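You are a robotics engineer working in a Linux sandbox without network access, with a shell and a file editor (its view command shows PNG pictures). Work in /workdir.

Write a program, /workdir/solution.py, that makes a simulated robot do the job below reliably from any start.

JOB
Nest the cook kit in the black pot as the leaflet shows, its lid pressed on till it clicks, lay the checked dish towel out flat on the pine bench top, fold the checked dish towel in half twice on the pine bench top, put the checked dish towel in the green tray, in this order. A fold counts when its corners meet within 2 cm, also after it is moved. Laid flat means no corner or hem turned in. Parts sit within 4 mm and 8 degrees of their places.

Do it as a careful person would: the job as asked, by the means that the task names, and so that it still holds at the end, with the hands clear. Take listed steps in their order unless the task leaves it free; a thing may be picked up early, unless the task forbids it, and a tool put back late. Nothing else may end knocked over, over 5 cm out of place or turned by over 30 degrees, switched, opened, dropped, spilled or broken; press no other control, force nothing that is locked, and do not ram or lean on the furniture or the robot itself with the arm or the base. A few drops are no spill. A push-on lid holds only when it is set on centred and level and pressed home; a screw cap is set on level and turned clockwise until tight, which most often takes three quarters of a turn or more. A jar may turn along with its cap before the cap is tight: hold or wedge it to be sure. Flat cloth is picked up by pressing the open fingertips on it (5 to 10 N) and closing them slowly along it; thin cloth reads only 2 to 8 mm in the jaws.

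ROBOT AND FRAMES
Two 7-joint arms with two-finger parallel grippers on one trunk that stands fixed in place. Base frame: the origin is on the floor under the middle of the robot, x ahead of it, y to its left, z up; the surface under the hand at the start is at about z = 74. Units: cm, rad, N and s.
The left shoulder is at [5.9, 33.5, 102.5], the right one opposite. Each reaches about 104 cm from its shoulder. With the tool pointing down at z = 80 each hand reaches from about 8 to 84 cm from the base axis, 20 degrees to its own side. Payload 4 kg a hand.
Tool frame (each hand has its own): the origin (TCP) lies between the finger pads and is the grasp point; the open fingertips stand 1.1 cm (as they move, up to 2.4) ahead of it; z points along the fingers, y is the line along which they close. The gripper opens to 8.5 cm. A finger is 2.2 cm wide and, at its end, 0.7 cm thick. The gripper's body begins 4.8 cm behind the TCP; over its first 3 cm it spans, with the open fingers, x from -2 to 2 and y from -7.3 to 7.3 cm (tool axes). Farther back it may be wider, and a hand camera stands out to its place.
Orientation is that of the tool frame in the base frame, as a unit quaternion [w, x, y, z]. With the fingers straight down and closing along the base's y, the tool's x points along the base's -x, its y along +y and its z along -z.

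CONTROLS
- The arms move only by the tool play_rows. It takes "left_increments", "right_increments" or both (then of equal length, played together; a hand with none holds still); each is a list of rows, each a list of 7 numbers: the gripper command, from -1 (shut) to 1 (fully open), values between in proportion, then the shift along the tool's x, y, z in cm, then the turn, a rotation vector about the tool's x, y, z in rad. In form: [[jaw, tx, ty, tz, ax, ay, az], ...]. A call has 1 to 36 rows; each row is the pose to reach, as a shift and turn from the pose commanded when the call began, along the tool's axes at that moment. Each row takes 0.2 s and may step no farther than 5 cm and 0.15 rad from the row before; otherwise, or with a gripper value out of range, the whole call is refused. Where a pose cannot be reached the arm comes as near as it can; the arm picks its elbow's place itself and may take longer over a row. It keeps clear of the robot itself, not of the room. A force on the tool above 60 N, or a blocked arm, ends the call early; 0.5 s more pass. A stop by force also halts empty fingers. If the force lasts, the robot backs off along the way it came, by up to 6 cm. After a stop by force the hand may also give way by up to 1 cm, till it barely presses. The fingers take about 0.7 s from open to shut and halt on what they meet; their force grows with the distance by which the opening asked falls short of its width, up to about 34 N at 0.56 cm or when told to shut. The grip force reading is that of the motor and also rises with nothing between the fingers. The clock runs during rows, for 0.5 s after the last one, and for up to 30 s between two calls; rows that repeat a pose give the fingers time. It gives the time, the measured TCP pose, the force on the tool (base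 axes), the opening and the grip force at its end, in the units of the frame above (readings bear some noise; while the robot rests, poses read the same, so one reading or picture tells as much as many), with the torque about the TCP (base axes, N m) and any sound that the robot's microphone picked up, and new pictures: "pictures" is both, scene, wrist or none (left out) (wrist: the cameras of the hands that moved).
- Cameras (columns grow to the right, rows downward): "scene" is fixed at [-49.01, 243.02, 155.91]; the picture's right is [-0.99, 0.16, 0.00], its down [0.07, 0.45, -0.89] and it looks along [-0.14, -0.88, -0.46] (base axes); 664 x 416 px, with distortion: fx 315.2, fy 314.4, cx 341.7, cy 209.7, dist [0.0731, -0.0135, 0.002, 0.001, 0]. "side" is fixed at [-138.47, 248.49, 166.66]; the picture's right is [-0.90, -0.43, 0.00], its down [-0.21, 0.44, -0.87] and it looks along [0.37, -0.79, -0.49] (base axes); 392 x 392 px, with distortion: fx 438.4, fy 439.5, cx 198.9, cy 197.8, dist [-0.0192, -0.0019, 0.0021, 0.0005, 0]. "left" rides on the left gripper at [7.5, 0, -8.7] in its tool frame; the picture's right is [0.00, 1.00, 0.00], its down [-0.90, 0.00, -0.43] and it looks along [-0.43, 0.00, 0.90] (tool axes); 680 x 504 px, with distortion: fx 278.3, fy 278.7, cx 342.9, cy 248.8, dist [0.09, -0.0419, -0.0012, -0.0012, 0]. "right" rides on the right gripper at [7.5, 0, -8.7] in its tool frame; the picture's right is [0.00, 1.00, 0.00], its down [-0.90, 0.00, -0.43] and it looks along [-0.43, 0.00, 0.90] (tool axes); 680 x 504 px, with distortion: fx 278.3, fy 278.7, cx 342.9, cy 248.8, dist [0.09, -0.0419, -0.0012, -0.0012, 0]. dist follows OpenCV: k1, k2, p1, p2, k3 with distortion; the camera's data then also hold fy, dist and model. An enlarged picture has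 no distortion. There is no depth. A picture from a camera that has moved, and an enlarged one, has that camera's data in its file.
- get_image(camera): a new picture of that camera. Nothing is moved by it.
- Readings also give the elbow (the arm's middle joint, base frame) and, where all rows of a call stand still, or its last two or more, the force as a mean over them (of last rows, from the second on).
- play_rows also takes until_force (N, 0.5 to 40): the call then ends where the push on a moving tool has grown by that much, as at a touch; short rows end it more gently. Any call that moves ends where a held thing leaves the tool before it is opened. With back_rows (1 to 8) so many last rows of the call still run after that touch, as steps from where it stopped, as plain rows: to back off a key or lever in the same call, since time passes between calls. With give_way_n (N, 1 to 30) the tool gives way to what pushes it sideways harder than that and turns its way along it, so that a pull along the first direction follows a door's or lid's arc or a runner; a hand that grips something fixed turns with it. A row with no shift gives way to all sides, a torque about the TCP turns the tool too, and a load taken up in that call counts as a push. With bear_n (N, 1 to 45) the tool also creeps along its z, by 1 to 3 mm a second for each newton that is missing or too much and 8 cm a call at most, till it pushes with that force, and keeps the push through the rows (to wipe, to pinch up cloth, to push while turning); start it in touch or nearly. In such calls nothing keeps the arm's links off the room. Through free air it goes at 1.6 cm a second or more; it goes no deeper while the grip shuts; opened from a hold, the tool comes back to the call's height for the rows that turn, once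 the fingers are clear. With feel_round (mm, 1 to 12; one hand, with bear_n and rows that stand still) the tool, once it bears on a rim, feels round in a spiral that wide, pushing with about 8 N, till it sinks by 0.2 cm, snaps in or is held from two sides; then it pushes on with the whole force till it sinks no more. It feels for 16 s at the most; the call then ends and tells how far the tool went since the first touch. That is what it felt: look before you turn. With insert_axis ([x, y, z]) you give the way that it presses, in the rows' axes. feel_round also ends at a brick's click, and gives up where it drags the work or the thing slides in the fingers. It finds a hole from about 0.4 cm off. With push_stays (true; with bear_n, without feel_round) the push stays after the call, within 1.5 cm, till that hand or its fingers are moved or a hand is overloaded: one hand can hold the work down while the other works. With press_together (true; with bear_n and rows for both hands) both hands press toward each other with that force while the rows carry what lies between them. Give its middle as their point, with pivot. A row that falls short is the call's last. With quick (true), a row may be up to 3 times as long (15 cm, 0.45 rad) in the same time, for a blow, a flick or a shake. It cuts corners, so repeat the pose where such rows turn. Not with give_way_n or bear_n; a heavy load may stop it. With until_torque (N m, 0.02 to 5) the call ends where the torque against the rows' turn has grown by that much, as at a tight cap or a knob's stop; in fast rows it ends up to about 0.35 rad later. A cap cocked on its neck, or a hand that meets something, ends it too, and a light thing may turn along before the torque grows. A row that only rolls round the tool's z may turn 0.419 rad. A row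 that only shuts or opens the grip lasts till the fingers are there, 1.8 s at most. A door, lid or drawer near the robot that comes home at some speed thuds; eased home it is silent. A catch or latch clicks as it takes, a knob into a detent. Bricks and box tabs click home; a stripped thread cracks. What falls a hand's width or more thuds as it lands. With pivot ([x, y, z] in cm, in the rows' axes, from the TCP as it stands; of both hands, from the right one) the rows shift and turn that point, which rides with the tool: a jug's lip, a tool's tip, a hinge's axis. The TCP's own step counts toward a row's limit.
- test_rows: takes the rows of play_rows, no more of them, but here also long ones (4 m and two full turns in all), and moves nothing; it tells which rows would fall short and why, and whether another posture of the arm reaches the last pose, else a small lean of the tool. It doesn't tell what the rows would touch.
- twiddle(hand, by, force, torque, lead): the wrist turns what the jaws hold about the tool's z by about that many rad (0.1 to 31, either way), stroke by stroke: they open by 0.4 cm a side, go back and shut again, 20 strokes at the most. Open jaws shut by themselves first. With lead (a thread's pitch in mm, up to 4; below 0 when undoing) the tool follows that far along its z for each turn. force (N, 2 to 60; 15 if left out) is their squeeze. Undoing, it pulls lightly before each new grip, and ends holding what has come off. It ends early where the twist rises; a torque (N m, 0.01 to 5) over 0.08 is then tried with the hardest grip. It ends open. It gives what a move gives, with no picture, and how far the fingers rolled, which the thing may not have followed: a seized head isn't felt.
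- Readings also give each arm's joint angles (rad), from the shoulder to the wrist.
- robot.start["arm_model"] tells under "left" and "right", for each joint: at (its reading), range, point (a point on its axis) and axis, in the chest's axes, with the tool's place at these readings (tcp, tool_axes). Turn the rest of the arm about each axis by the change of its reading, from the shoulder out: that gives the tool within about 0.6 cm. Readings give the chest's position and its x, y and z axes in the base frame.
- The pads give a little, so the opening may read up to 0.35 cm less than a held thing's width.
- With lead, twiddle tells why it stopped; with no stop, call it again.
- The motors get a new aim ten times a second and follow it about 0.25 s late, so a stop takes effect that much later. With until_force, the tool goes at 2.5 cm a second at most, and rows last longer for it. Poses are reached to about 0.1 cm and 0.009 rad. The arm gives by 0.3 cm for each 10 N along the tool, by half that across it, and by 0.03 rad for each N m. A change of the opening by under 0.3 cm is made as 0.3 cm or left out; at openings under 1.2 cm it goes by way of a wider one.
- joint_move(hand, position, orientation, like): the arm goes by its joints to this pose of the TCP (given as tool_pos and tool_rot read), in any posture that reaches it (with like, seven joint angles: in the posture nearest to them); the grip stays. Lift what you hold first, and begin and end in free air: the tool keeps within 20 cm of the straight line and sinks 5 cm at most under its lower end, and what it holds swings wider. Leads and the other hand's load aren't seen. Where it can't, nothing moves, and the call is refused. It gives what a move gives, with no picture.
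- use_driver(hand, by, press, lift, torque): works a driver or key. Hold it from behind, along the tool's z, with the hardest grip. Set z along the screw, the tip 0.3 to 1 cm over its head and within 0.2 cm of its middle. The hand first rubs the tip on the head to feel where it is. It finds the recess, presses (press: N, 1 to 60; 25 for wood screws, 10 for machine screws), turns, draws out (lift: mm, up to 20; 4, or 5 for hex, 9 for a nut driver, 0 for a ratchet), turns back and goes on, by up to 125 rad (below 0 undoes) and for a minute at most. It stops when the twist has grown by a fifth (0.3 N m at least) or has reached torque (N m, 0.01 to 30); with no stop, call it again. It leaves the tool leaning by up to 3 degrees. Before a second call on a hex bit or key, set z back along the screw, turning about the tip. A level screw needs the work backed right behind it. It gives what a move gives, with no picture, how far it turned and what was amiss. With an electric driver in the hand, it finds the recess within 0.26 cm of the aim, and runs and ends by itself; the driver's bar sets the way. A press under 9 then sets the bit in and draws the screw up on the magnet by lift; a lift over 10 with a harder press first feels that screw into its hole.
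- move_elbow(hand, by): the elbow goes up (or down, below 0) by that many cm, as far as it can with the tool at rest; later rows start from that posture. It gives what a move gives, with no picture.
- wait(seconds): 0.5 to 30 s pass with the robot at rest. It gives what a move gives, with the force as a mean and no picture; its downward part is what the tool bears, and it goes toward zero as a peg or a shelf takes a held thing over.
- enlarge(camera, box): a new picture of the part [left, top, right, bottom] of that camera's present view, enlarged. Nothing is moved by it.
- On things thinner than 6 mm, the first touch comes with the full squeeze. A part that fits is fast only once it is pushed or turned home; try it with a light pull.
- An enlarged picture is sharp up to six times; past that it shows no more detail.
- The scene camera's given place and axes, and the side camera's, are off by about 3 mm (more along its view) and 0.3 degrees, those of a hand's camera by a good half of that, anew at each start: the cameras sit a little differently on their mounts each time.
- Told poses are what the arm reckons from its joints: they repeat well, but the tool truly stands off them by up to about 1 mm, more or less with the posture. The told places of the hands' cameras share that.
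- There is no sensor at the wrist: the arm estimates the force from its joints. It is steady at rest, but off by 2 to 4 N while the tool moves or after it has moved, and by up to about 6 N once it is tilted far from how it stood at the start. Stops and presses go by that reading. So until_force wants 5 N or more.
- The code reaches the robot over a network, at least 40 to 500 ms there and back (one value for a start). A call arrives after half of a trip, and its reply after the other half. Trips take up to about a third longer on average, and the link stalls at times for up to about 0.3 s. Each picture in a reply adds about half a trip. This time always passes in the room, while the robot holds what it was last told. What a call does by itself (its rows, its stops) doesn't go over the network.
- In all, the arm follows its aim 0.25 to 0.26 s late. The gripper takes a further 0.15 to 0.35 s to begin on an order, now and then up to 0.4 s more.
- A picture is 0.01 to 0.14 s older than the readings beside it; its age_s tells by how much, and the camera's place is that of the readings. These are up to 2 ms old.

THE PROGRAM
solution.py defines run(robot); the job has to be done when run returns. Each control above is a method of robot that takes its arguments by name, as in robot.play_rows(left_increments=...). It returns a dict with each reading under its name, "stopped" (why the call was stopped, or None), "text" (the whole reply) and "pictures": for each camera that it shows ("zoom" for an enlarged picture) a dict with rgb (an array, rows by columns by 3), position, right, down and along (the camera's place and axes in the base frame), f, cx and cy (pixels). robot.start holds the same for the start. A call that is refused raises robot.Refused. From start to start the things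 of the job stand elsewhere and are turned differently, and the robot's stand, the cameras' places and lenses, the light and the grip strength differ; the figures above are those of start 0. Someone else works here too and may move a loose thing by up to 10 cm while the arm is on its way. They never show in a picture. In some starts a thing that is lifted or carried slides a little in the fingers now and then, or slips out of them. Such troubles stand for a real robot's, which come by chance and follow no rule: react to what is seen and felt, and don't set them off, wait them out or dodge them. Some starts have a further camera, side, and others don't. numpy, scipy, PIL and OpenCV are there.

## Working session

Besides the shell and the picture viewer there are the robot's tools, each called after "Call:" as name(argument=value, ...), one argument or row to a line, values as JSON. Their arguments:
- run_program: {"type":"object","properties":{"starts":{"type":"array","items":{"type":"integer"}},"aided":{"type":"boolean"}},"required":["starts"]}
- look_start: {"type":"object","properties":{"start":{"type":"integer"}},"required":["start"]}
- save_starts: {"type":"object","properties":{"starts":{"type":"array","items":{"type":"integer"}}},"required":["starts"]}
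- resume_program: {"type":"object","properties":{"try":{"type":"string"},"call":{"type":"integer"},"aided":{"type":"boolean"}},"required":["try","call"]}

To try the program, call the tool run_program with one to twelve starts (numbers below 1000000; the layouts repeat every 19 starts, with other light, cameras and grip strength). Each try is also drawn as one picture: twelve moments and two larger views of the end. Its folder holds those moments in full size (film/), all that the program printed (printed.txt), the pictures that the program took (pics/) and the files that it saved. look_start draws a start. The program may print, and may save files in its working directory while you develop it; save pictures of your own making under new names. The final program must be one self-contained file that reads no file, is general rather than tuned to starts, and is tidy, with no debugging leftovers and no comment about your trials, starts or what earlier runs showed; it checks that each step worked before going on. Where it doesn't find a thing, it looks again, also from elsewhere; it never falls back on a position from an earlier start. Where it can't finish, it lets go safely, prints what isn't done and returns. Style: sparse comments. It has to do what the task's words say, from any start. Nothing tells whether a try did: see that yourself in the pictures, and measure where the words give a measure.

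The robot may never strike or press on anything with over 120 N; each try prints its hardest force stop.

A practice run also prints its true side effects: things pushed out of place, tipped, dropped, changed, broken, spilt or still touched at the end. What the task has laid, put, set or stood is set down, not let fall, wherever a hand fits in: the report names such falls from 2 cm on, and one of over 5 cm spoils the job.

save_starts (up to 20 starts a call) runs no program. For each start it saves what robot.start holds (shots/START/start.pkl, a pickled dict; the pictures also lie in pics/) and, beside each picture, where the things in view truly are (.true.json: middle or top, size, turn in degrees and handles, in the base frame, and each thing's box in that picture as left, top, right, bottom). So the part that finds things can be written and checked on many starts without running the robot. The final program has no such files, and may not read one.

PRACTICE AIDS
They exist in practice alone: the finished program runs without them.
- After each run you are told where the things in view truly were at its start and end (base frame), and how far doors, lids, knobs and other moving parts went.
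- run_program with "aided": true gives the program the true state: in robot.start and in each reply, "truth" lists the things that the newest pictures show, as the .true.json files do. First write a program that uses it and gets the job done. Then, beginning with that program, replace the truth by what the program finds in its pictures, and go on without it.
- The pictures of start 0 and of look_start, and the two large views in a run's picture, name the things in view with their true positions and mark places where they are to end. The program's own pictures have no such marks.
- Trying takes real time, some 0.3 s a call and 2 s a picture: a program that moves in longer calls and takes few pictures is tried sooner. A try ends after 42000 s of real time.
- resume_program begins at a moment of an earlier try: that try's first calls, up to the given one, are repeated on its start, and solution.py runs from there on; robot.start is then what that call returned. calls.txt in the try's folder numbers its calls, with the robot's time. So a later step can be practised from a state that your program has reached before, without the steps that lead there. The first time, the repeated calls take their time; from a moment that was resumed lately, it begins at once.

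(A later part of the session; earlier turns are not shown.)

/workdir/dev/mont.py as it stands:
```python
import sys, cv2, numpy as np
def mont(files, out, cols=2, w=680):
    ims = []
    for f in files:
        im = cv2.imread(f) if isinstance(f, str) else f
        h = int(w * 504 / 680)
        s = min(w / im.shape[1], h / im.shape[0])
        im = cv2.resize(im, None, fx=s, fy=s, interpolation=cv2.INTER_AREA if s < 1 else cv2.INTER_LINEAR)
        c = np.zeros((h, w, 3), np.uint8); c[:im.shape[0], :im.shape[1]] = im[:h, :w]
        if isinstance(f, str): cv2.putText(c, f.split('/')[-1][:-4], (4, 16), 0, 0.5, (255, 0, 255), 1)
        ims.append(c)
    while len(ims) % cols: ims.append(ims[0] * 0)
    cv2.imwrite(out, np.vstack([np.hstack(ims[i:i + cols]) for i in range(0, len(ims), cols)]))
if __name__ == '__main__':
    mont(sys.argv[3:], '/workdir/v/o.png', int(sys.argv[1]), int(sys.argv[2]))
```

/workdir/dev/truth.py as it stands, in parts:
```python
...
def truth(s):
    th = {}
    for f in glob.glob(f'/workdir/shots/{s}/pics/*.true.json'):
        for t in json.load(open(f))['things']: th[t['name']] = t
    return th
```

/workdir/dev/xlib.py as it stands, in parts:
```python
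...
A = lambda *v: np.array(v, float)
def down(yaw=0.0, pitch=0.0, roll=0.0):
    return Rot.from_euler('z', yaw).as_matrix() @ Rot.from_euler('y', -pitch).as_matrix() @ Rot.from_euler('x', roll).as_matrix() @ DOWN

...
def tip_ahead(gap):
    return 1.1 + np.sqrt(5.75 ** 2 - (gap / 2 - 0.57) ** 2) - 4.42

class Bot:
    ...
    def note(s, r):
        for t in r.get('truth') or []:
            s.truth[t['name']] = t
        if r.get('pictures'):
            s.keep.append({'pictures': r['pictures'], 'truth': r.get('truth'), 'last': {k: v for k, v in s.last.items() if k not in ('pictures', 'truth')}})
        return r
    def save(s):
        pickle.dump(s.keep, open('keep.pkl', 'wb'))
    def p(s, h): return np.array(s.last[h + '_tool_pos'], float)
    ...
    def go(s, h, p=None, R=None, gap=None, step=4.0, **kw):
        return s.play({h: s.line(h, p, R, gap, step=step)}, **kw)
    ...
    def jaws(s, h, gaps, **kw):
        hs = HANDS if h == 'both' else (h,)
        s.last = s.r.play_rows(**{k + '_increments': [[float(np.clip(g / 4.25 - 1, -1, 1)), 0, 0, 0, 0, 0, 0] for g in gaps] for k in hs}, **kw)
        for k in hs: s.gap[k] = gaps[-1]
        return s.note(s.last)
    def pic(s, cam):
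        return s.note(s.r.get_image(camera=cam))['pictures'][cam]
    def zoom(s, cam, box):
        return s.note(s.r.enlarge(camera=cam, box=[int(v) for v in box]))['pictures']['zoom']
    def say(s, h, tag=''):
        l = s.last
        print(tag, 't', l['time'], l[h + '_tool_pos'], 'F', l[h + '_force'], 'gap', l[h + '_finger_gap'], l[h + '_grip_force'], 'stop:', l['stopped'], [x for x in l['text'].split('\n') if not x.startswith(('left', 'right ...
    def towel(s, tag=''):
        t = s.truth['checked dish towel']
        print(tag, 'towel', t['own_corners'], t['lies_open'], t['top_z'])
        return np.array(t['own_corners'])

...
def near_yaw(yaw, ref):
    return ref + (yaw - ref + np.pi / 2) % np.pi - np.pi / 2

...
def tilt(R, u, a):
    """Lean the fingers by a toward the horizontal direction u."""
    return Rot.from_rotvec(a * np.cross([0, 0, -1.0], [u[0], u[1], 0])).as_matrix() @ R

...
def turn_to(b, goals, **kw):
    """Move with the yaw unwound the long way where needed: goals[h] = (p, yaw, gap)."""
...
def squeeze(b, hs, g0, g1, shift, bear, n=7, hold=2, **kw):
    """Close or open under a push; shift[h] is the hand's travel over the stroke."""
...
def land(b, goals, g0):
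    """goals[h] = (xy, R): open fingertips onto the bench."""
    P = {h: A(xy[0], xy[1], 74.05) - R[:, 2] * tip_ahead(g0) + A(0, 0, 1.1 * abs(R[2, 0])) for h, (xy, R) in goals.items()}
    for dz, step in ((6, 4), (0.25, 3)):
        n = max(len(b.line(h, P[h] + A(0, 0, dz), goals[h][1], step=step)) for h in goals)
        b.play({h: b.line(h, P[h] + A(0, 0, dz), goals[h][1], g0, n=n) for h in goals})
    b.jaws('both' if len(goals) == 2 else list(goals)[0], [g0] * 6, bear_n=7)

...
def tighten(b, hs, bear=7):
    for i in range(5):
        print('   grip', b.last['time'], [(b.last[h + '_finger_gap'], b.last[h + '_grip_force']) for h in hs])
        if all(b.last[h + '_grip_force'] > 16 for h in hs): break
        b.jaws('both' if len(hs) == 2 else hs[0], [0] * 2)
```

View /workdir/v/o.png

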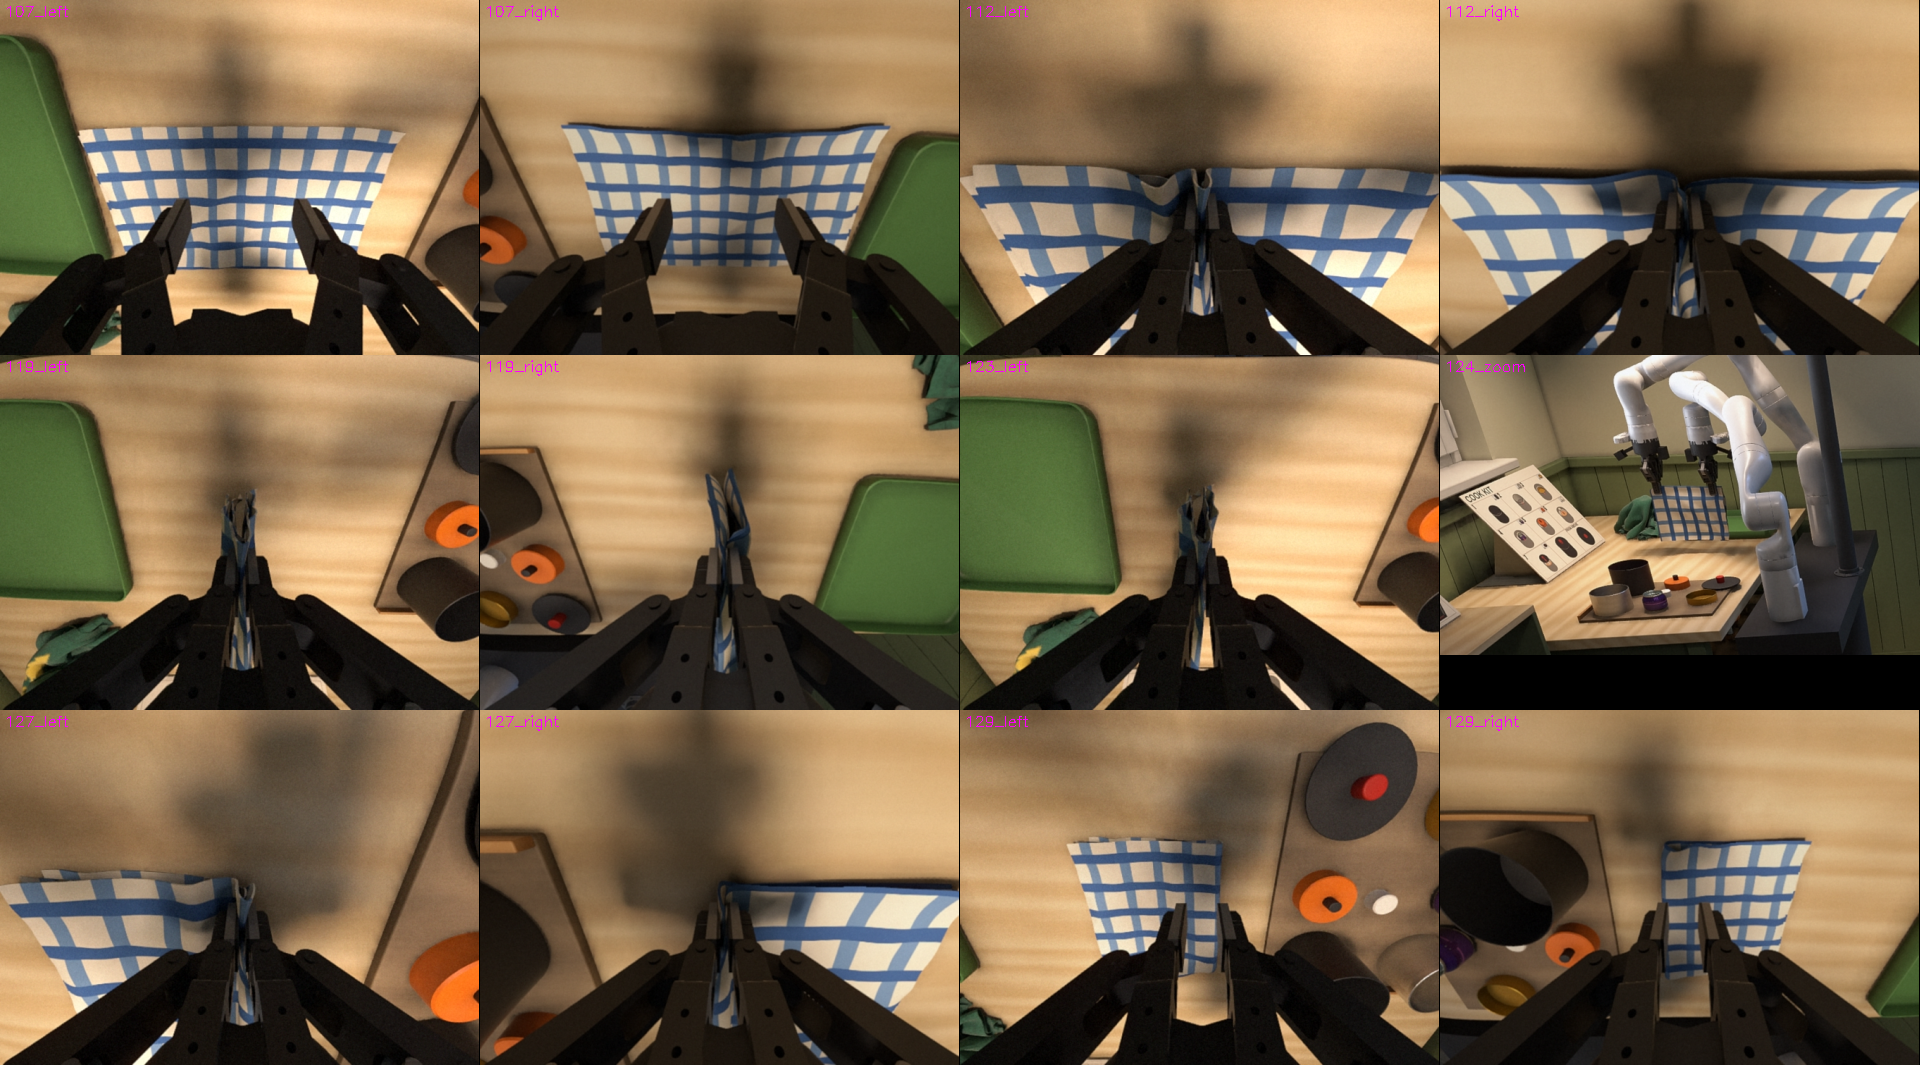

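```bash
cd /workdir && cat > dev/t.py <<'EOF'

def run(robot):
    b = Bot(robot)
    C = b.towel()
    g0 = 6.0
    pr = A(45, -9.6)
    yr = -np.pi
    turn_to(b, {'left': (A(36, 14, 100), 0.0, g0), 'right': (A(53, -8, 92), yr, g0)})
    turn_to(b, {'right': (A(*pr, 84), yr, g0)}, pictures='wrist')
    land(b, {'right': (pr, down(yr))}, g0)
    squeeze(b, ['right'], g0, 0, {'right': A(0, 0, 0)}, 7, n=9, pictures='wrist'); tighten(b, ['right']); b.towel('pinched')
    b.go('right', A(45, -16, 86), step=2)
    b.go('right', A(45, -20, 98), step=2.5, pictures='wrist'); b.towel('up'); b.say('right')
    b.pic('left')
    b.zoom('scene', [110, 100, 230, 190])
    b.go('right', A(40, -65, 98), step=3)
    b.last = robot.wait(seconds=1.0); b.pic('right'); b.towel('hang')
    b.go('right', A(40, -65, 91), step=1.5)
    b.go('right', A(40, -53, 79.5), step=2)
    b.go('right', A(40, -50, 77.5), step=1.5, pictures='wrist'); b.towel('laid')
    b.jaws('right', [2.0, 3.0])
    b.go('right', A(40, -50, 92), pictures='wrist'); b.towel('free')
    b.go('right', A(36, -56, 100), gap=8.5, pictures='wrist'); b.towel('free')
    b.save()
EOF
cat dev/xlib.py dev/t.py > solution.py
```

```text
(no output)
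```

Call:
resume_program(
  try="015_start0",
  call=92,
  aided=true,
)

```text
start 0: the program ran to its end; ended at 252 s after 24 calls; force stops 0; side effects: none; picture: runs/016_start0/film.png
truly, at the start (base frame, cm): windscreen ring middle [52.5, 23.5, 77.7], turned -90.0 degrees; brass dish middle [31.0, 20.2, 75.9], turned 76.0 degrees; purple can stove middle [41.5, 24.5, 77.2], turned -90.0 degrees; orange flame cover middle [41.3, 7.5, 76.7], turned -90.0 degrees; white fuel measure middle [42.2, 14.9, 75.7], turned 149.0 degrees; billy lid middle [29.2, 8.0, 76.3], turned -14.0 degrees; checked dish towel middle [44.8, -21.9, 76.7], its own corners [[47.0, -34.4, 74.1], [41.2, -24.8, 74.1], [51.6, -10.4, 74.1], [45.3, -27.0, 80.6]], 15% lying open; pine bench top top [61.5, -20.5, 74.0], turned 90.0 degrees; camp tray top [40.0, -56.0, 74.4], turned -93.0 degrees; black billy pot middle [52.3, 8.8, 78.8], turned -90.0 degrees; cook kit board middle [42.5, 16.0, 75.0], turned -90.0 degrees; cook kit leaflet middle [90.4, -24.8, 87.3], turned -90.0 degrees
truly, at the end (base frame, cm): windscreen ring middle [52.5, 23.5, 77.7], turned -90.0 degrees; brass dish middle [31.0, 20.2, 75.9], turned 76.0 degrees; purple can stove middle [41.5, 24.5, 77.2], turned -90.0 degrees; orange flame cover middle [41.3, 7.5, 76.7], turned -90.0 degrees; white fuel measure middle [42.2, 14.9, 75.7], turned 149.0 degrees; billy lid middle [29.2, 8.1, 76.3], turned -14.0 degrees; checked dish towel middle [40.1, -53.6, 75.1], its own corners [[30.2, -62.0, 75.9], [29.5, -61.5, 75.0], [29.2, -61.4, 74.5], [29.7, -60.7, 75.5]], 24% lying open; pine bench top top [61.5, -20.5, 74.0], turned 90.0 degrees; camp tray top [40.0, -56.0, 74.4], turned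 -93.0 degrees; green tray middle [40.0, -56.0, 75.5], turned -93.0 degrees; cook kit board middle [42.5, 16.0, 75.0], turned -90.0 degrees; black billy pot middle [52.3, 8.8, 78.8], turned -90.0 degrees; green camp t-shirt middle [71.1, -56.0, 77.5], its own corners (two of the hem, then the upper outer ends) [[79.2, -56.4, 74.2], [71.6, -58.3, 74.1], [69.5, -46.1, 74.1], [77.2, -63.3, 74.3]], the middle of its top edge [62.0, -50.7, 74.2], 17% lying open
truly, parts that move: brown kit box right front ear turns from 90 (shut) to 0 (open) degrees: -0 at the start, -0 to -0 on the way, -0 at the end
 towel [[34.8, -23.0, 74.9], [34.6, -22.6, 74.1], [34.1, -20.9, 74.1], [34.7, -23.0, 75.1]] 0.26 76.1
   grip 226.6 [(0.65, 13.1)]
   grip 227.7 [(0.65, 12.5)]
   grip 228.7 [(0.65, 12.8)]
   grip 229.7 [(0.65, 13.2)]
   grip 230.7 [(0.65, 13.2)]
pinched towel [[35.1, -21.0, 75.1], [34.7, -20.7, 74.3], [34.3, -19.2, 74.1], [35.2, -20.2, 75.1]] 0.22 77.4
up towel [[37.0, -23.1, 83.1], [36.4, -22.4, 83.4], [36.2, -21.4, 82.7], [37.2, -22.7, 84.3]] 0.1 98.5
 t 235.4 [45.0, -19.95, 98.01] F [-2.0, -0.7, -0.4] gap 0.65 12.1 stop: None []
hang towel [[32.6, -68.8, 83.2], [31.8, -68.1, 83.5], [31.6, -67.0, 82.7], [32.6, -68.3, 84.4]] 0.1 98.5
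laid towel [[30.2, -61.8, 75.9], [29.6, -61.4, 75.0], [29.2, -61.4, 74.5], [29.8, -60.6, 75.4]] 0.22 78.0
free towel [[30.2, -62.0, 75.9], [29.5, -61.5, 75.0], [29.2, -61.4, 74.5], [29.7, -60.7, 75.5]] 0.24 77.7
free towel [[30.2, -62.0, 75.9], [29.5, -61.5, 75.0], [29.2, -61.4, 74.5], [29.7, -60.7, 75.5]] 0.24 77.7
```

```bash
cd /workdir && python3 dev/mont.py 3 560 $(ls runs/016_start0/pics/*.png | tail -n 9)
```

```text
(no output)
```

View /workdir/v/o.png

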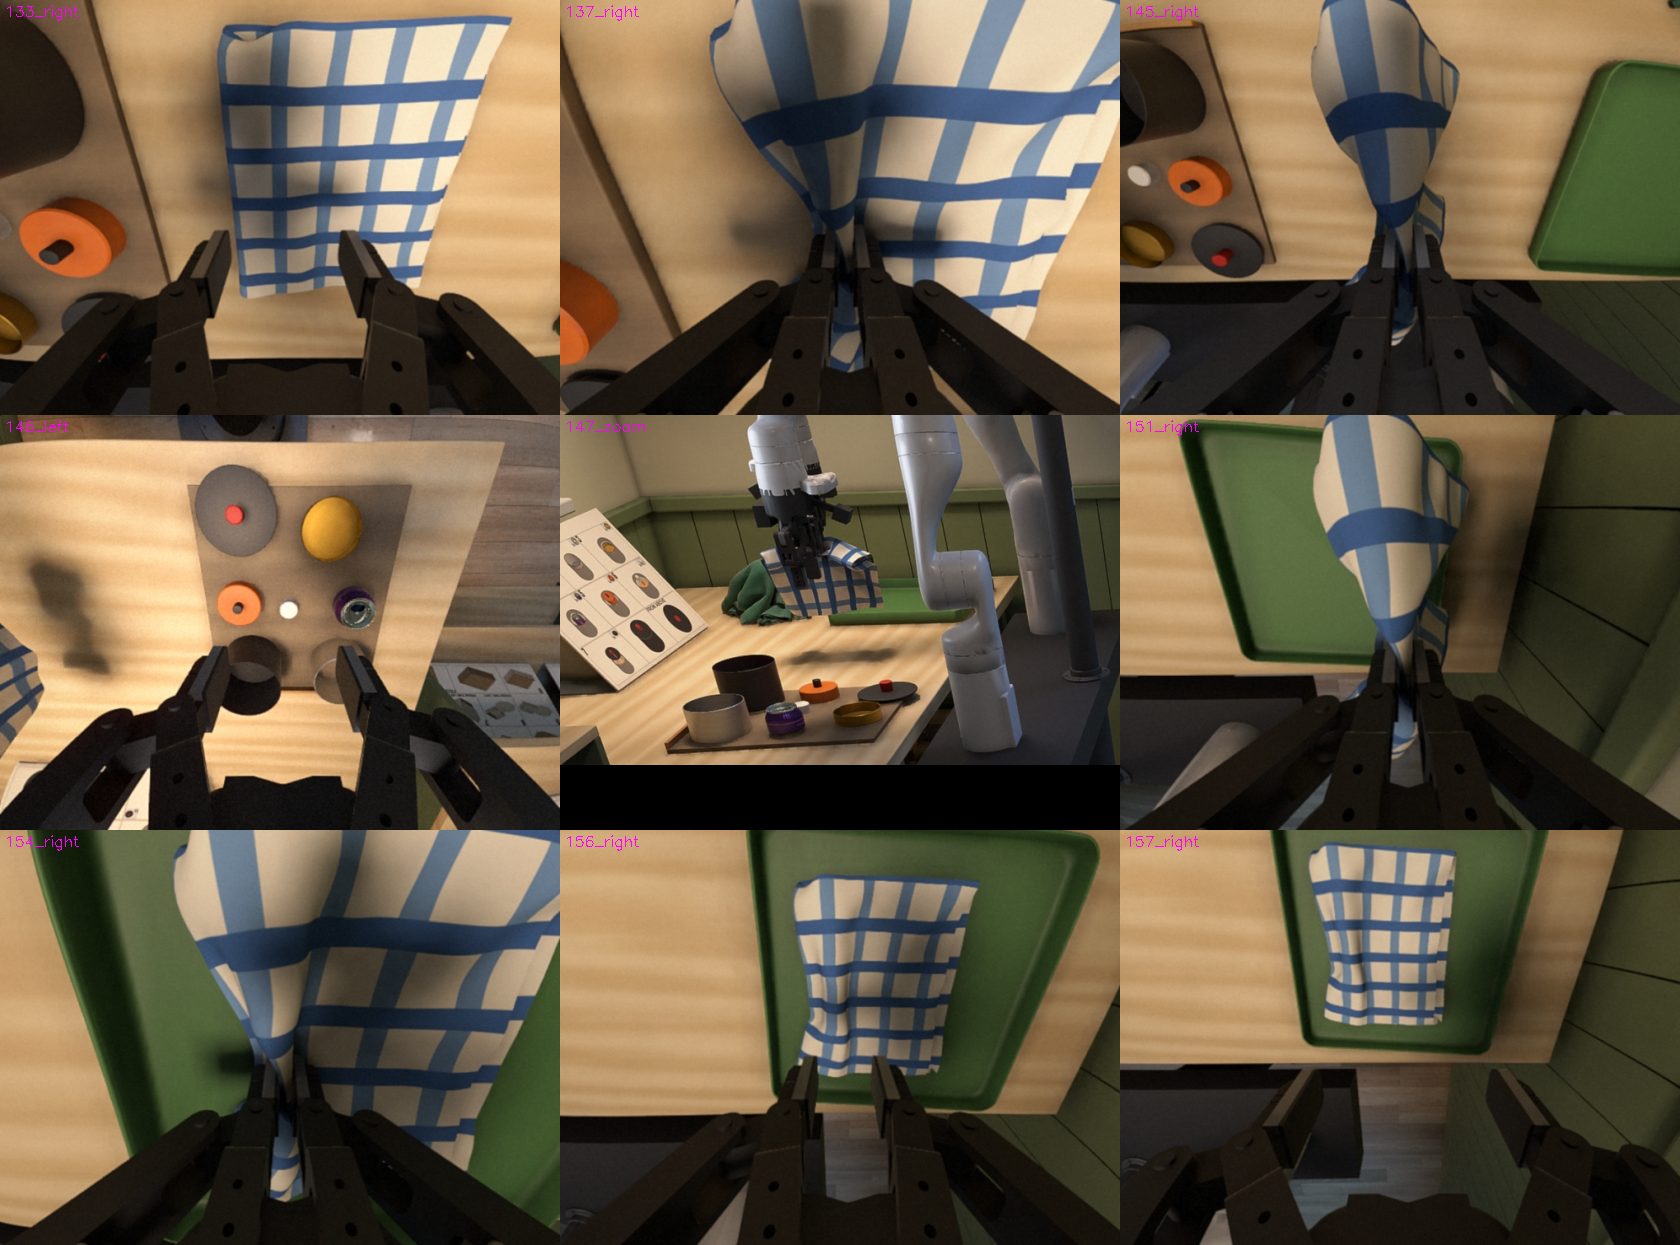

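```bash
cd /workdir && cat > dev/t.py <<'EOF'

def run(robot):
    b = Bot(robot)
    b.pic('right')
    C = b.towel()
    g0 = 7.0
    ym = C[:, 1].mean()
    pr = A(44.0, ym)
    yr = -np.pi
    turn_to(b, {'left': (A(36, 14, 100), 1.57, g0), 'right': (A(pr[0], -30, 92), yr, g0)})
    land(b, {'right': (pr, down(yr))}, g0)
    squeeze(b, ['right'], g0, 0, {'right': A(0, 0, 0)}, 7, n=9, pictures='wrist'); b.jaws('right', [0, 0]); b.say('right'); b.towel('pinched')
    x = pr[0]
    b.go('right', A(x, ym, 96), step=2.5, pictures='wrist'); b.towel('up'); b.say('right')
    y0 = -33
    b.go('right', A(x, y0, 96), step=2.5)
    b.last = robot.wait(seconds=1.0); b.pic('right'); b.towel('hang')
    b.zoom('scene', [110, 100, 230, 190])
    R = tilt(down(yr), (0, -1), 0.6)
    b.go('right', A(x, y0 + 1, 93), step=1.5)
    b.go('right', A(x, y0 + 17, 79), R, step=2)
    b.go('right', A(x, y0 + 20, 77.2), step=1.5, pictures='wrist'); b.towel('laid')
    b.jaws('right', [2.0])
    b.go('right', A(x, y0 + 24, 78.5), step=1.5)
    b.go('right', A(x, y0 + 18, 92), down(yr), pictures='wrist'); b.towel('free')
    b.save()
EOF
cat dev/xlib.py dev/t.py > solution.py
```

```text
(no output)
```

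Call:
resume_program(
  try="014_start0",
  call=70,
  aided=true,
)

```text
start 0: the program ran to its end; ended at 201 s after 18 calls; force stops 0; side effects: none; picture: runs/017_start0/film.png
truly, at the start (base frame, cm): windscreen ring middle [52.5, 23.5, 77.7], turned -90.0 degrees; brass dish middle [31.0, 20.2, 75.9], turned 76.0 degrees; purple can stove middle [41.5, 24.5, 77.2], turned -90.0 degrees; orange flame cover middle [41.3, 7.5, 76.7], turned -90.0 degrees; white fuel measure middle [42.2, 14.9, 75.7], turned 149.0 degrees; billy lid middle [29.2, 8.0, 76.3], turned -14.0 degrees; checked dish towel middle [44.8, -21.9, 76.7], its own corners [[47.0, -34.4, 74.1], [41.2, -24.8, 74.1], [51.6, -10.4, 74.1], [45.3, -27.0, 80.6]], 15% lying open; pine bench top top [61.5, -20.5, 74.0], turned 90.0 degrees; camp tray top [40.0, -56.0, 74.4], turned -93.0 degrees; black billy pot middle [52.3, 8.8, 78.8], turned -90.0 degrees; cook kit board middle [42.5, 16.0, 75.0], turned -90.0 degrees; cook kit leaflet middle [90.4, -24.8, 87.3], turned -90.0 degrees
truly, at the end (base frame, cm): windscreen ring middle [52.5, 23.5, 77.7], turned -90.0 degrees; brass dish middle [31.0, 20.2, 75.9], turned 76.0 degrees; purple can stove middle [41.5, 24.5, 77.2], turned -90.0 degrees; orange flame cover middle [41.3, 7.5, 76.7], turned -90.0 degrees; white fuel measure middle [42.2, 14.9, 75.7], turned 149.0 degrees; billy lid middle [29.2, 8.1, 76.3], turned -14.0 degrees; checked dish towel middle [43.8, -22.1, 75.3], its own corners [[35.4, -36.8, 75.1], [36.1, -6.7, 74.1], [39.9, -27.2, 74.3], [37.2, -29.6, 74.2]], 30% lying open; pine bench top top [61.5, -20.5, 74.0], turned 90.0 degrees; camp tray top [40.0, -56.0, 74.4], turned -93.0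 degrees; cook kit board middle [42.5, 16.0, 75.0], turned -90.0 degrees; black billy pot middle [52.3, 8.8, 78.8], turned -90.0 degrees; green tray middle [40.0, -56.0, 75.5], turned -93.0 degrees
truly, parts that move: brown kit box right side turns from 90 (shut) to 0 (open) degrees: 0 at the start, 0 to 0 on the way, 0 at the end
 towel [[35.4, -40.8, 74.8], [35.2, -5.3, 74.1], [35.1, -5.0, 74.9], [34.8, -40.6, 74.7]] 0.5 75.7
 t 182.4 [44.11, -22.76, 76.63] F [-1.5, -0.7, 7.1] gap 0.72 4.1 stop: None []
pinched towel [[35.1, -38.5, 75.1], [35.0, -7.5, 74.1], [34.8, -7.6, 75.4], [34.7, -37.0, 74.5]] 0.43 77.7
up towel [[35.0, -39.0, 75.0], [34.7, -8.6, 74.1], [39.7, -19.4, 75.8], [37.7, -23.6, 75.9]] 0.3 94.4
 t 185.3 [44.02, -22.96, 95.61] F [-1.0, -1.9, 0.5] gap 0.2 28.0 stop: None []
hang towel [[35.0, -39.0, 75.0], [36.0, -9.1, 74.1], [39.9, -29.9, 76.1], [39.7, -33.3, 75.8]] 0.23 94.7
laid towel [[35.3, -37.2, 75.1], [36.1, -7.5, 74.1], [39.8, -27.6, 74.2], [37.1, -29.9, 74.2]] 0.29 78.5
free towel [[35.4, -36.8, 75.1], [36.1, -6.7, 74.1], [39.9, -27.2, 74.3], [37.2, -29.6, 74.2]] 0.3 78.8
```

```bash
cd /workdir && python3 dev/mont.py 3 500 $(ls runs/017_start0/pics/*.png | tail -n 6)
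```

```text
(no output)
```

View /workdir/v/o.png

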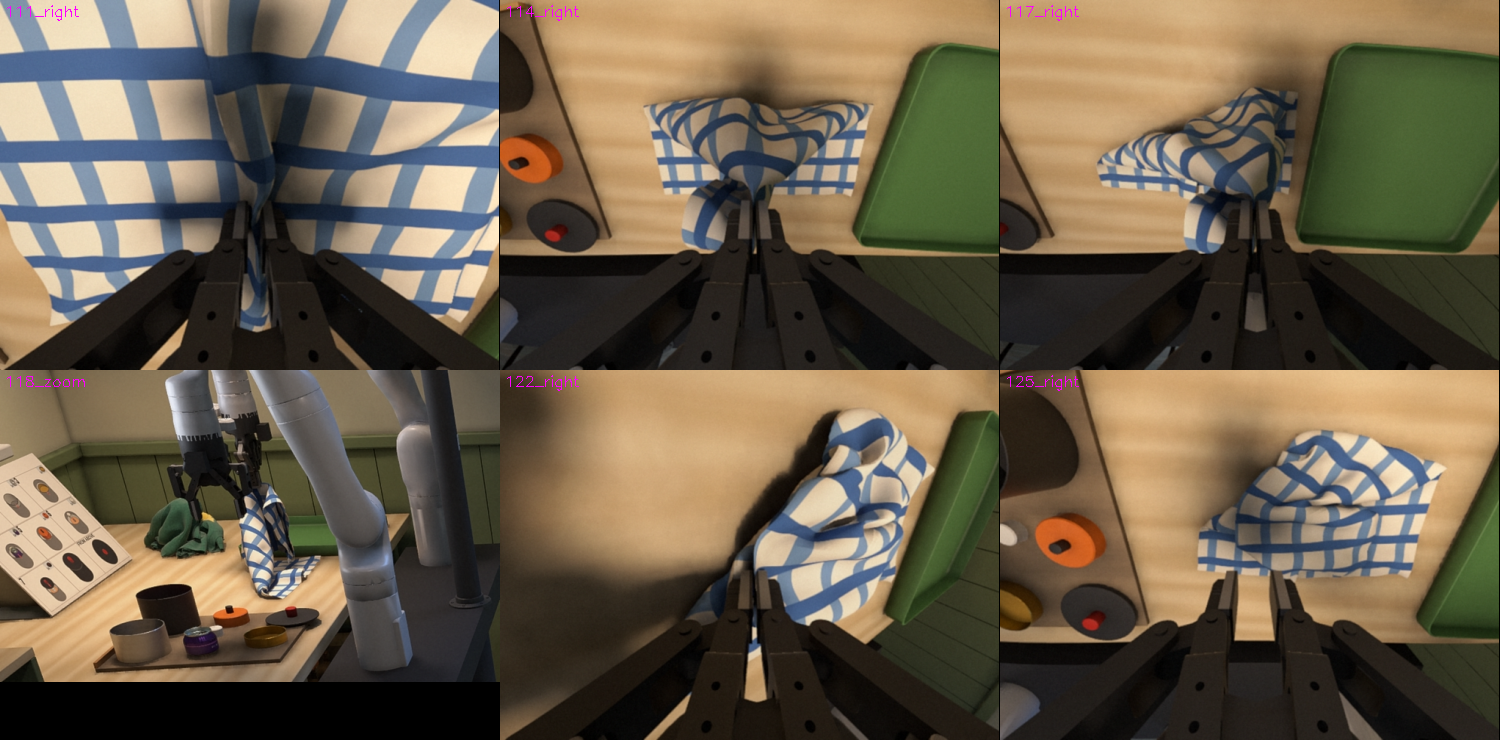

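```bash
cd /workdir && sed -n 70,82p runs/017_start0/calls.txt && cat > dev/t.py <<'EOF'

def run(robot):
    b = Bot(robot)
    def g(tag):
        l = b.last; print(tag, l['time'], l['right_finger_gap'], l['right_grip_force'], l['right_force'], l['right_tool_pos'])
    g('start')
    print(b.last['text'])
    b.last = robot.wait(seconds=2); g('wait')
    b.go('right', b.p('right') + A(0, 0, 0.3), gap=0); g('eased')
    b.jaws('right', [0.35] * 3); g('0.35')
    b.jaws('right', [0] * 3); g('0')
    b.jaws('right', [0.7] * 3); g('0.7')
    b.jaws('right', [0] * 3); g('0')
    b.jaws('right', [1.2] * 3); g('1.2')
    b.jaws('right', [0] * 3); g('0')
    print(b.last['text'])
    b.go('right', b.p('right') + A(0, 0, 19), step=2.5, pictures='wrist'); g('up'); b.towel('up')
EOF
cat dev/xlib.py dev/t.py > solution.py
```

```text
70 162.5 s play_rows
71 162.7 s get_image
72 166.9 s play_rows
73 168.4 s play_rows
74 170.2 s play_rows
75 171.9 s play_rows
76 181.3 s play_rows
77 182.4 s play_rows
78 185.3 s play_rows
79 187.0 s play_rows
80 188.6 s wait
81 188.7 s get_image
82 188.9 s enlarge
```

Call:
resume_program(
  try="017_start0",
  call=77,
  aided=true,
)

```text
start 0: the program ran to its end; ended at 207 s after 9 calls; force stops 0; side effects: camp towel is still touched; picture: runs/018_start0/film.png
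truly, at the start (base frame, cm): windscreen ring middle [52.5, 23.5, 77.7], turned -90.0 degrees; brass dish middle [31.0, 20.2, 75.9], turned 76.0 degrees; purple can stove middle [41.5, 24.5, 77.2], turned -90.0 degrees; orange flame cover middle [41.3, 7.5, 76.7], turned -90.0 degrees; white fuel measure middle [42.2, 14.9, 75.7], turned 149.0 degrees; billy lid middle [29.2, 8.0, 76.3], turned -14.0 degrees; checked dish towel middle [44.8, -21.9, 76.7], its own corners [[47.0, -34.4, 74.1], [41.2, -24.8, 74.1], [51.6, -10.4, 74.1], [45.3, -27.0, 80.6]], 15% lying open; pine bench top top [61.5, -20.5, 74.0], turned 90.0 degrees; camp tray top [40.0, -56.0, 74.4], turned -93.0 degrees; black billy pot middle [52.3, 8.8, 78.8], turned -90.0 degrees; cook kit board middle [42.5, 16.0, 75.0], turned -90.0 degrees; cook kit leaflet middle [90.4, -24.8, 87.3], turned -90.0 degrees
truly, at the end (base frame, cm): windscreen ring middle [52.5, 23.5, 77.7], turned -90.0 degrees; brass dish middle [31.0, 20.2, 75.9], turned 76.0 degrees; purple can stove middle [41.5, 24.5, 77.2], turned -90.0 degrees; orange flame cover middle [41.3, 7.5, 76.7], turned -90.0 degrees; white fuel measure middle [42.2, 14.9, 75.7], turned 149.0 degrees; billy lid middle [29.2, 8.1, 76.3], turned -14.0 degrees; checked dish towel middle [43.9, -22.3, 85.2], its own corners [[38.2, -21.6, 74.8], [38.3, -20.5, 77.4], [39.7, -19.2, 77.4], [37.8, -21.7, 77.4]], 10% lying open; pine bench top top [61.5, -20.5, 74.0], turned 90.0 degrees; camp tray top [40.0, -56.0, 74.4], turned -93.0 degrees; cook kit board middle [42.5, 16.0, 75.0], turned -90.0 degrees; black billy pot middle [52.3, 8.8, 78.8], turned -90.0 degrees; green tray middle [40.0, -56.0, 75.5], turned -93.0 degrees
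truly, parts that move: brown kit box right side turns from 90 (shut) to 0 (open) degrees: 0 at the start, 0 to 0 on the way, 0 at the end
start 182.4 0.72 4.1 [-1.5, -0.7, 7.1] [44.11, -22.75, 76.62]
time: 182.4
left_tool_pos: [36.09, 14.05, 100.11]
left_tool_rot: [-0.001, 0.708, -0.706, -0.001]
left_force: [1.3, 0.0, 0.7]
left_mean force: [1.34, -0.04, 0.76]
left_moment: [0.01, 0.16, 0.09]
left_finger_gap: 7.07
left_grip_force: 0.1
left_joint angles: [-0.154, 0.271, -0.89, 1.806, 0.229, 1.173, 0.759]
left_elbow: [16.5, 35.41, 143.19]
right_tool_pos: [44.11, -22.75, 76.62]
right_tool_rot: [-0.003, 1.0, 0.003, 0.004]
right_force: [-1.5, -0.7, 7.1]
right_mean force: [-1.63, -0.58, 7.11]
right_moment: [0.34, -0.25, -0.1]
right_finger_gap: 0.72
right_grip_force: 4.1
right_joint angles: [0.185, 0.658, -0.099, 2.037, 0.133, 0.443, -0.375]
right_elbow: [31.39, -28.8, 135.8]
right joints allow a turn about the tool's z of: [3.84, -4.363]
chest position: [-0.0, 0.01, 102.47]
chest axes: [[1.0, 0.0, 0.0001], [0.0, 1.0, -0.0001], [-0.0001, 0.0001, 1.0]]
wait 184.9 0.72 4.0 [-1.6, -0.5, 7.1] [44.11, -22.75, 76.62]
eased 186.2 0.29 31.5 [-2.6, -0.6, -0.6] [44.02, -22.94, 76.65]
0.35 187.4 0.32 16.3 [-2.7, -0.7, -0.8] [44.02, -22.94, 76.66]
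0 193.4 0.32 15.2 [-2.6, -0.6, -0.9] [44.02, -22.94, 76.66]
0.7 194.6 0.65 0.1 [-2.6, -0.9, -0.8] [44.02, -22.94, 76.66]
0 196.2 0.29 33.7 [-2.5, -0.7, -0.8] [44.02, -22.94, 76.67]
1.2 197.8 1.21 0.1 [-2.6, -0.9, -0.9] [44.02, -22.94, 76.67]
0 203.8 0.36 5.2 [-2.5, -0.7, -0.7] [44.02, -22.94, 76.67]
time: 203.8
left_tool_pos: [36.1, 14.05, 100.11]
left_tool_rot: [-0.001, 0.708, -0.706, -0.001]
left_force: [1.4, 0.0, 0.8]
left_mean force: [1.39, -0.01, 0.82]
left_moment: [-0.01, 0.18, 0.1]
left_finger_gap: 7.07
left_grip_force: 0.1
left_joint angles: [-0.154, 0.271, -0.89, 1.806, 0.229, 1.173, 0.759]
left_elbow: [16.5, 35.41, 143.19]
right_tool_pos: [44.02, -22.94, 76.67]
right_tool_rot: [0.001, 1.0, 0.004, -0.002]
right_force: [-2.5, -0.7, -0.7]
right_mean force: [-2.48, -0.76, -0.83]
right_moment: [-0.03, -0.3, -0.11]
right_finger_gap: 0.36
right_grip_force: 5.2
right_joint angles: [0.187, 0.66, -0.096, 2.028, 0.134, 0.463, -0.375]
right_elbow: [31.4, -28.7, 135.81]
right joints allow a turn about the tool's z of: [3.84, -4.363]
chest position: [0.01, -0.0, 102.47]
chest axes: [[1.0, 0.0, 0.0], [0.0, 1.0, 0.0], [0.0, 0.0, 1.0]]
up 206.7 0.36 5.3 [-2.0, -1.7, -2.4] [43.95, -22.98, 95.55]
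up towel [[38.5, -21.4, 74.8], [38.6, -20.4, 77.3], [40.0, -19.2, 77.4], [38.2, -21.5, 77.3]] 0.1 95.9
```

```bash
cd /workdir && python3 dev/mont.py 3 640 runs/002_start0/pics/{002_zoom,004_zoom,008_zoom,010_zoom,013_zoom,015_zoom}.png
```

```text
(no output)
```

View /workdir/v/o.png

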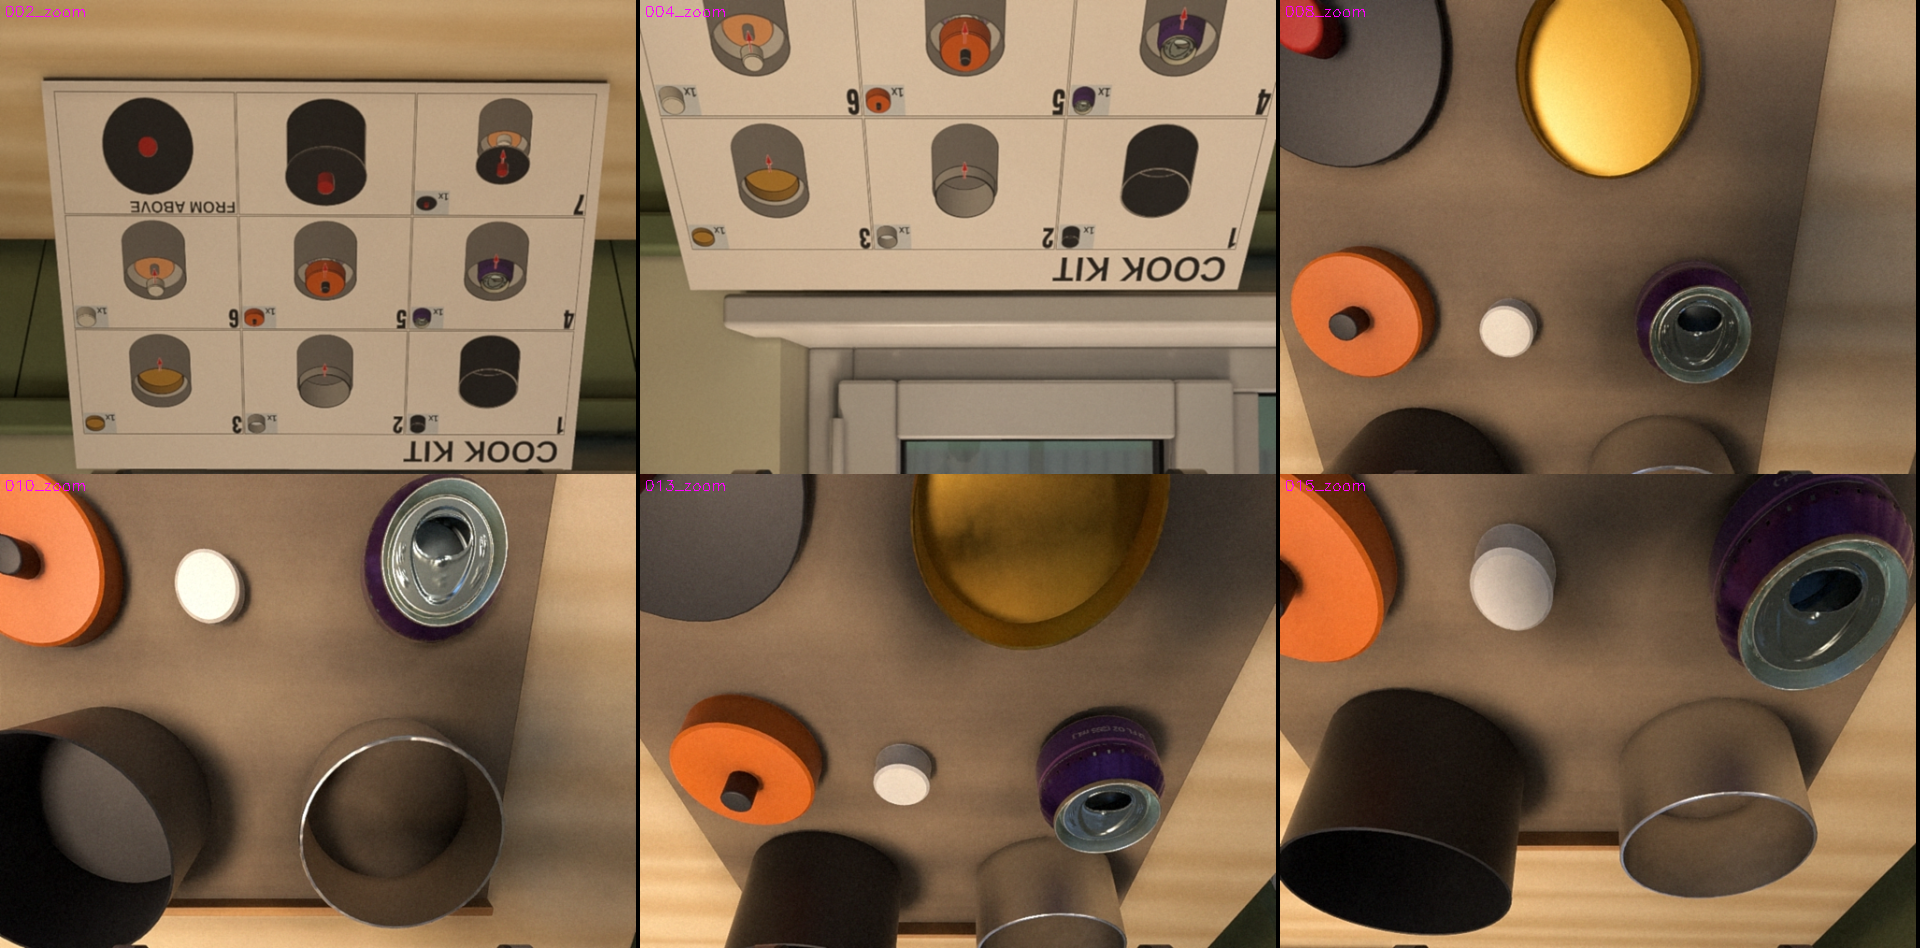

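```bash
cd /workdir && cat > dev/t.py <<'EOF'

def run(robot):
    b = Bot(robot)
    h = 'left'
    T = lambda n: np.array(b.truth[n]['centre'])
    def g(tag):
        l = b.last; print(tag, l['time'], l['left_finger_gap'], l['left_grip_force'], l['left_force'], l['left_tool_pos'], (l['stopped'] or '')[:50], [x for x in l['text'].split('\n') if 'sound' in x or 'click' in x or 'thud' in x or 'felt' in x])
    # name, top z, depth, entry gap, grip cmd, nominal gap, height
    plan = [('windscreen ring', 80.5, 1.2, 6.4, 7.9, 7.3, 5.6, 75.05),
            ('brass dish', 76.9, 0.7, 4.6, 6.3, 5.6, 2.0, 75.05),
            ('purple can stove', 79.4, 1.2, 7.0, 4.6, 5.4, 4.5, 75.2),
            ('orange flame cover', 78.5, 1.3, 3.0, 0.0, 1.2, 3.6, 77.8),
            ('white fuel measure', 76.5, 1.0, 4.2, 2.3, 2.8, 1.6, 79.9),
            ('billy lid', 77.7, 1.2, 4.0, 0.0, 2.0, 2.8, 82.0)]
    yaw = 0.0
    for name, top, depth, g0, g1, gn, H, seat in plan:
        c = T(name); pot = T('black billy pot')
        if 'measure' in name or 'cover' in name:
            d = pot - c; yaw = near_yaw(np.arctan2(d[1], d[0]), 0.5)
        else: yaw = 0.0
        R = down(yaw)
        b.go(h, A(c[0], c[1], 92), R, g0, pictures='wrist')
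        c = T(name)
        z = top - depth + tip_ahead(gn)
        b.go(h, A(c[0], c[1], z + 2.5), R, g0)
        b.go(h, A(c[0], c[1], z), R, g0, step=1.2); g(name)
        b.jaws(h, [g1] * 2); g(' grip')
        lift = 83.7 - 74.9
        b.go(h, A(c[0], c[1], z + lift), step=2.5, pictures='wrist'); g(' up'); print('  ', b.truth[name]['centre'], b.truth[name]['tilt'])
        b.go(h, A(pot[0], pot[1], z + lift), step=2.5, pictures='wrist'); print('  ', b.truth[name]['centre'], b.truth[name]['tilt'])
        zs = z + seat - 74.9
        if 'lid' in name:
            b.go(h, A(pot[0], pot[1], zs - 0.6), step=0.4, until_force=6); g(' touch')
            b.last = robot.play_rows(left_increments=[[-1, 0, 0, 0, 0, 0, 0]] * 8, bear_n=40, feel_round=3, pictures='wrist'); b.note(b.last); g(' press'); print(b.last['text'][-600:])
        else:
            b.go(h, A(pot[0], pot[1], zs - 0.5), step=0.4, until_force=5, pictures='wrist'); g(' down'); print('  ', b.truth[name]['centre'], b.truth[name]['tilt'], 'aim', zs)
            b.go(h, b.p(h) + A(0, 0, 0.15))
        gap = b.last['left_finger_gap']
        b.jaws(h, [gap + (0.6 if g0 > g1 else -0.7)] * 2); g(' release')
        b.go(h, A(pot[0], pot[1], 92))
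        b.go(h, A(pot[0] + 7.5, pot[1], 92), down(0), 8.5, pictures='wrist'); print('  ', b.truth[name]['centre'], b.truth[name]['tilt'], T('black billy pot'))
        b.zoom('left', [230, 20, 450, 220])
    b.save()
EOF
cat dev/xlib.py dev/t.py > solution.py
```

```text
(no output)
```

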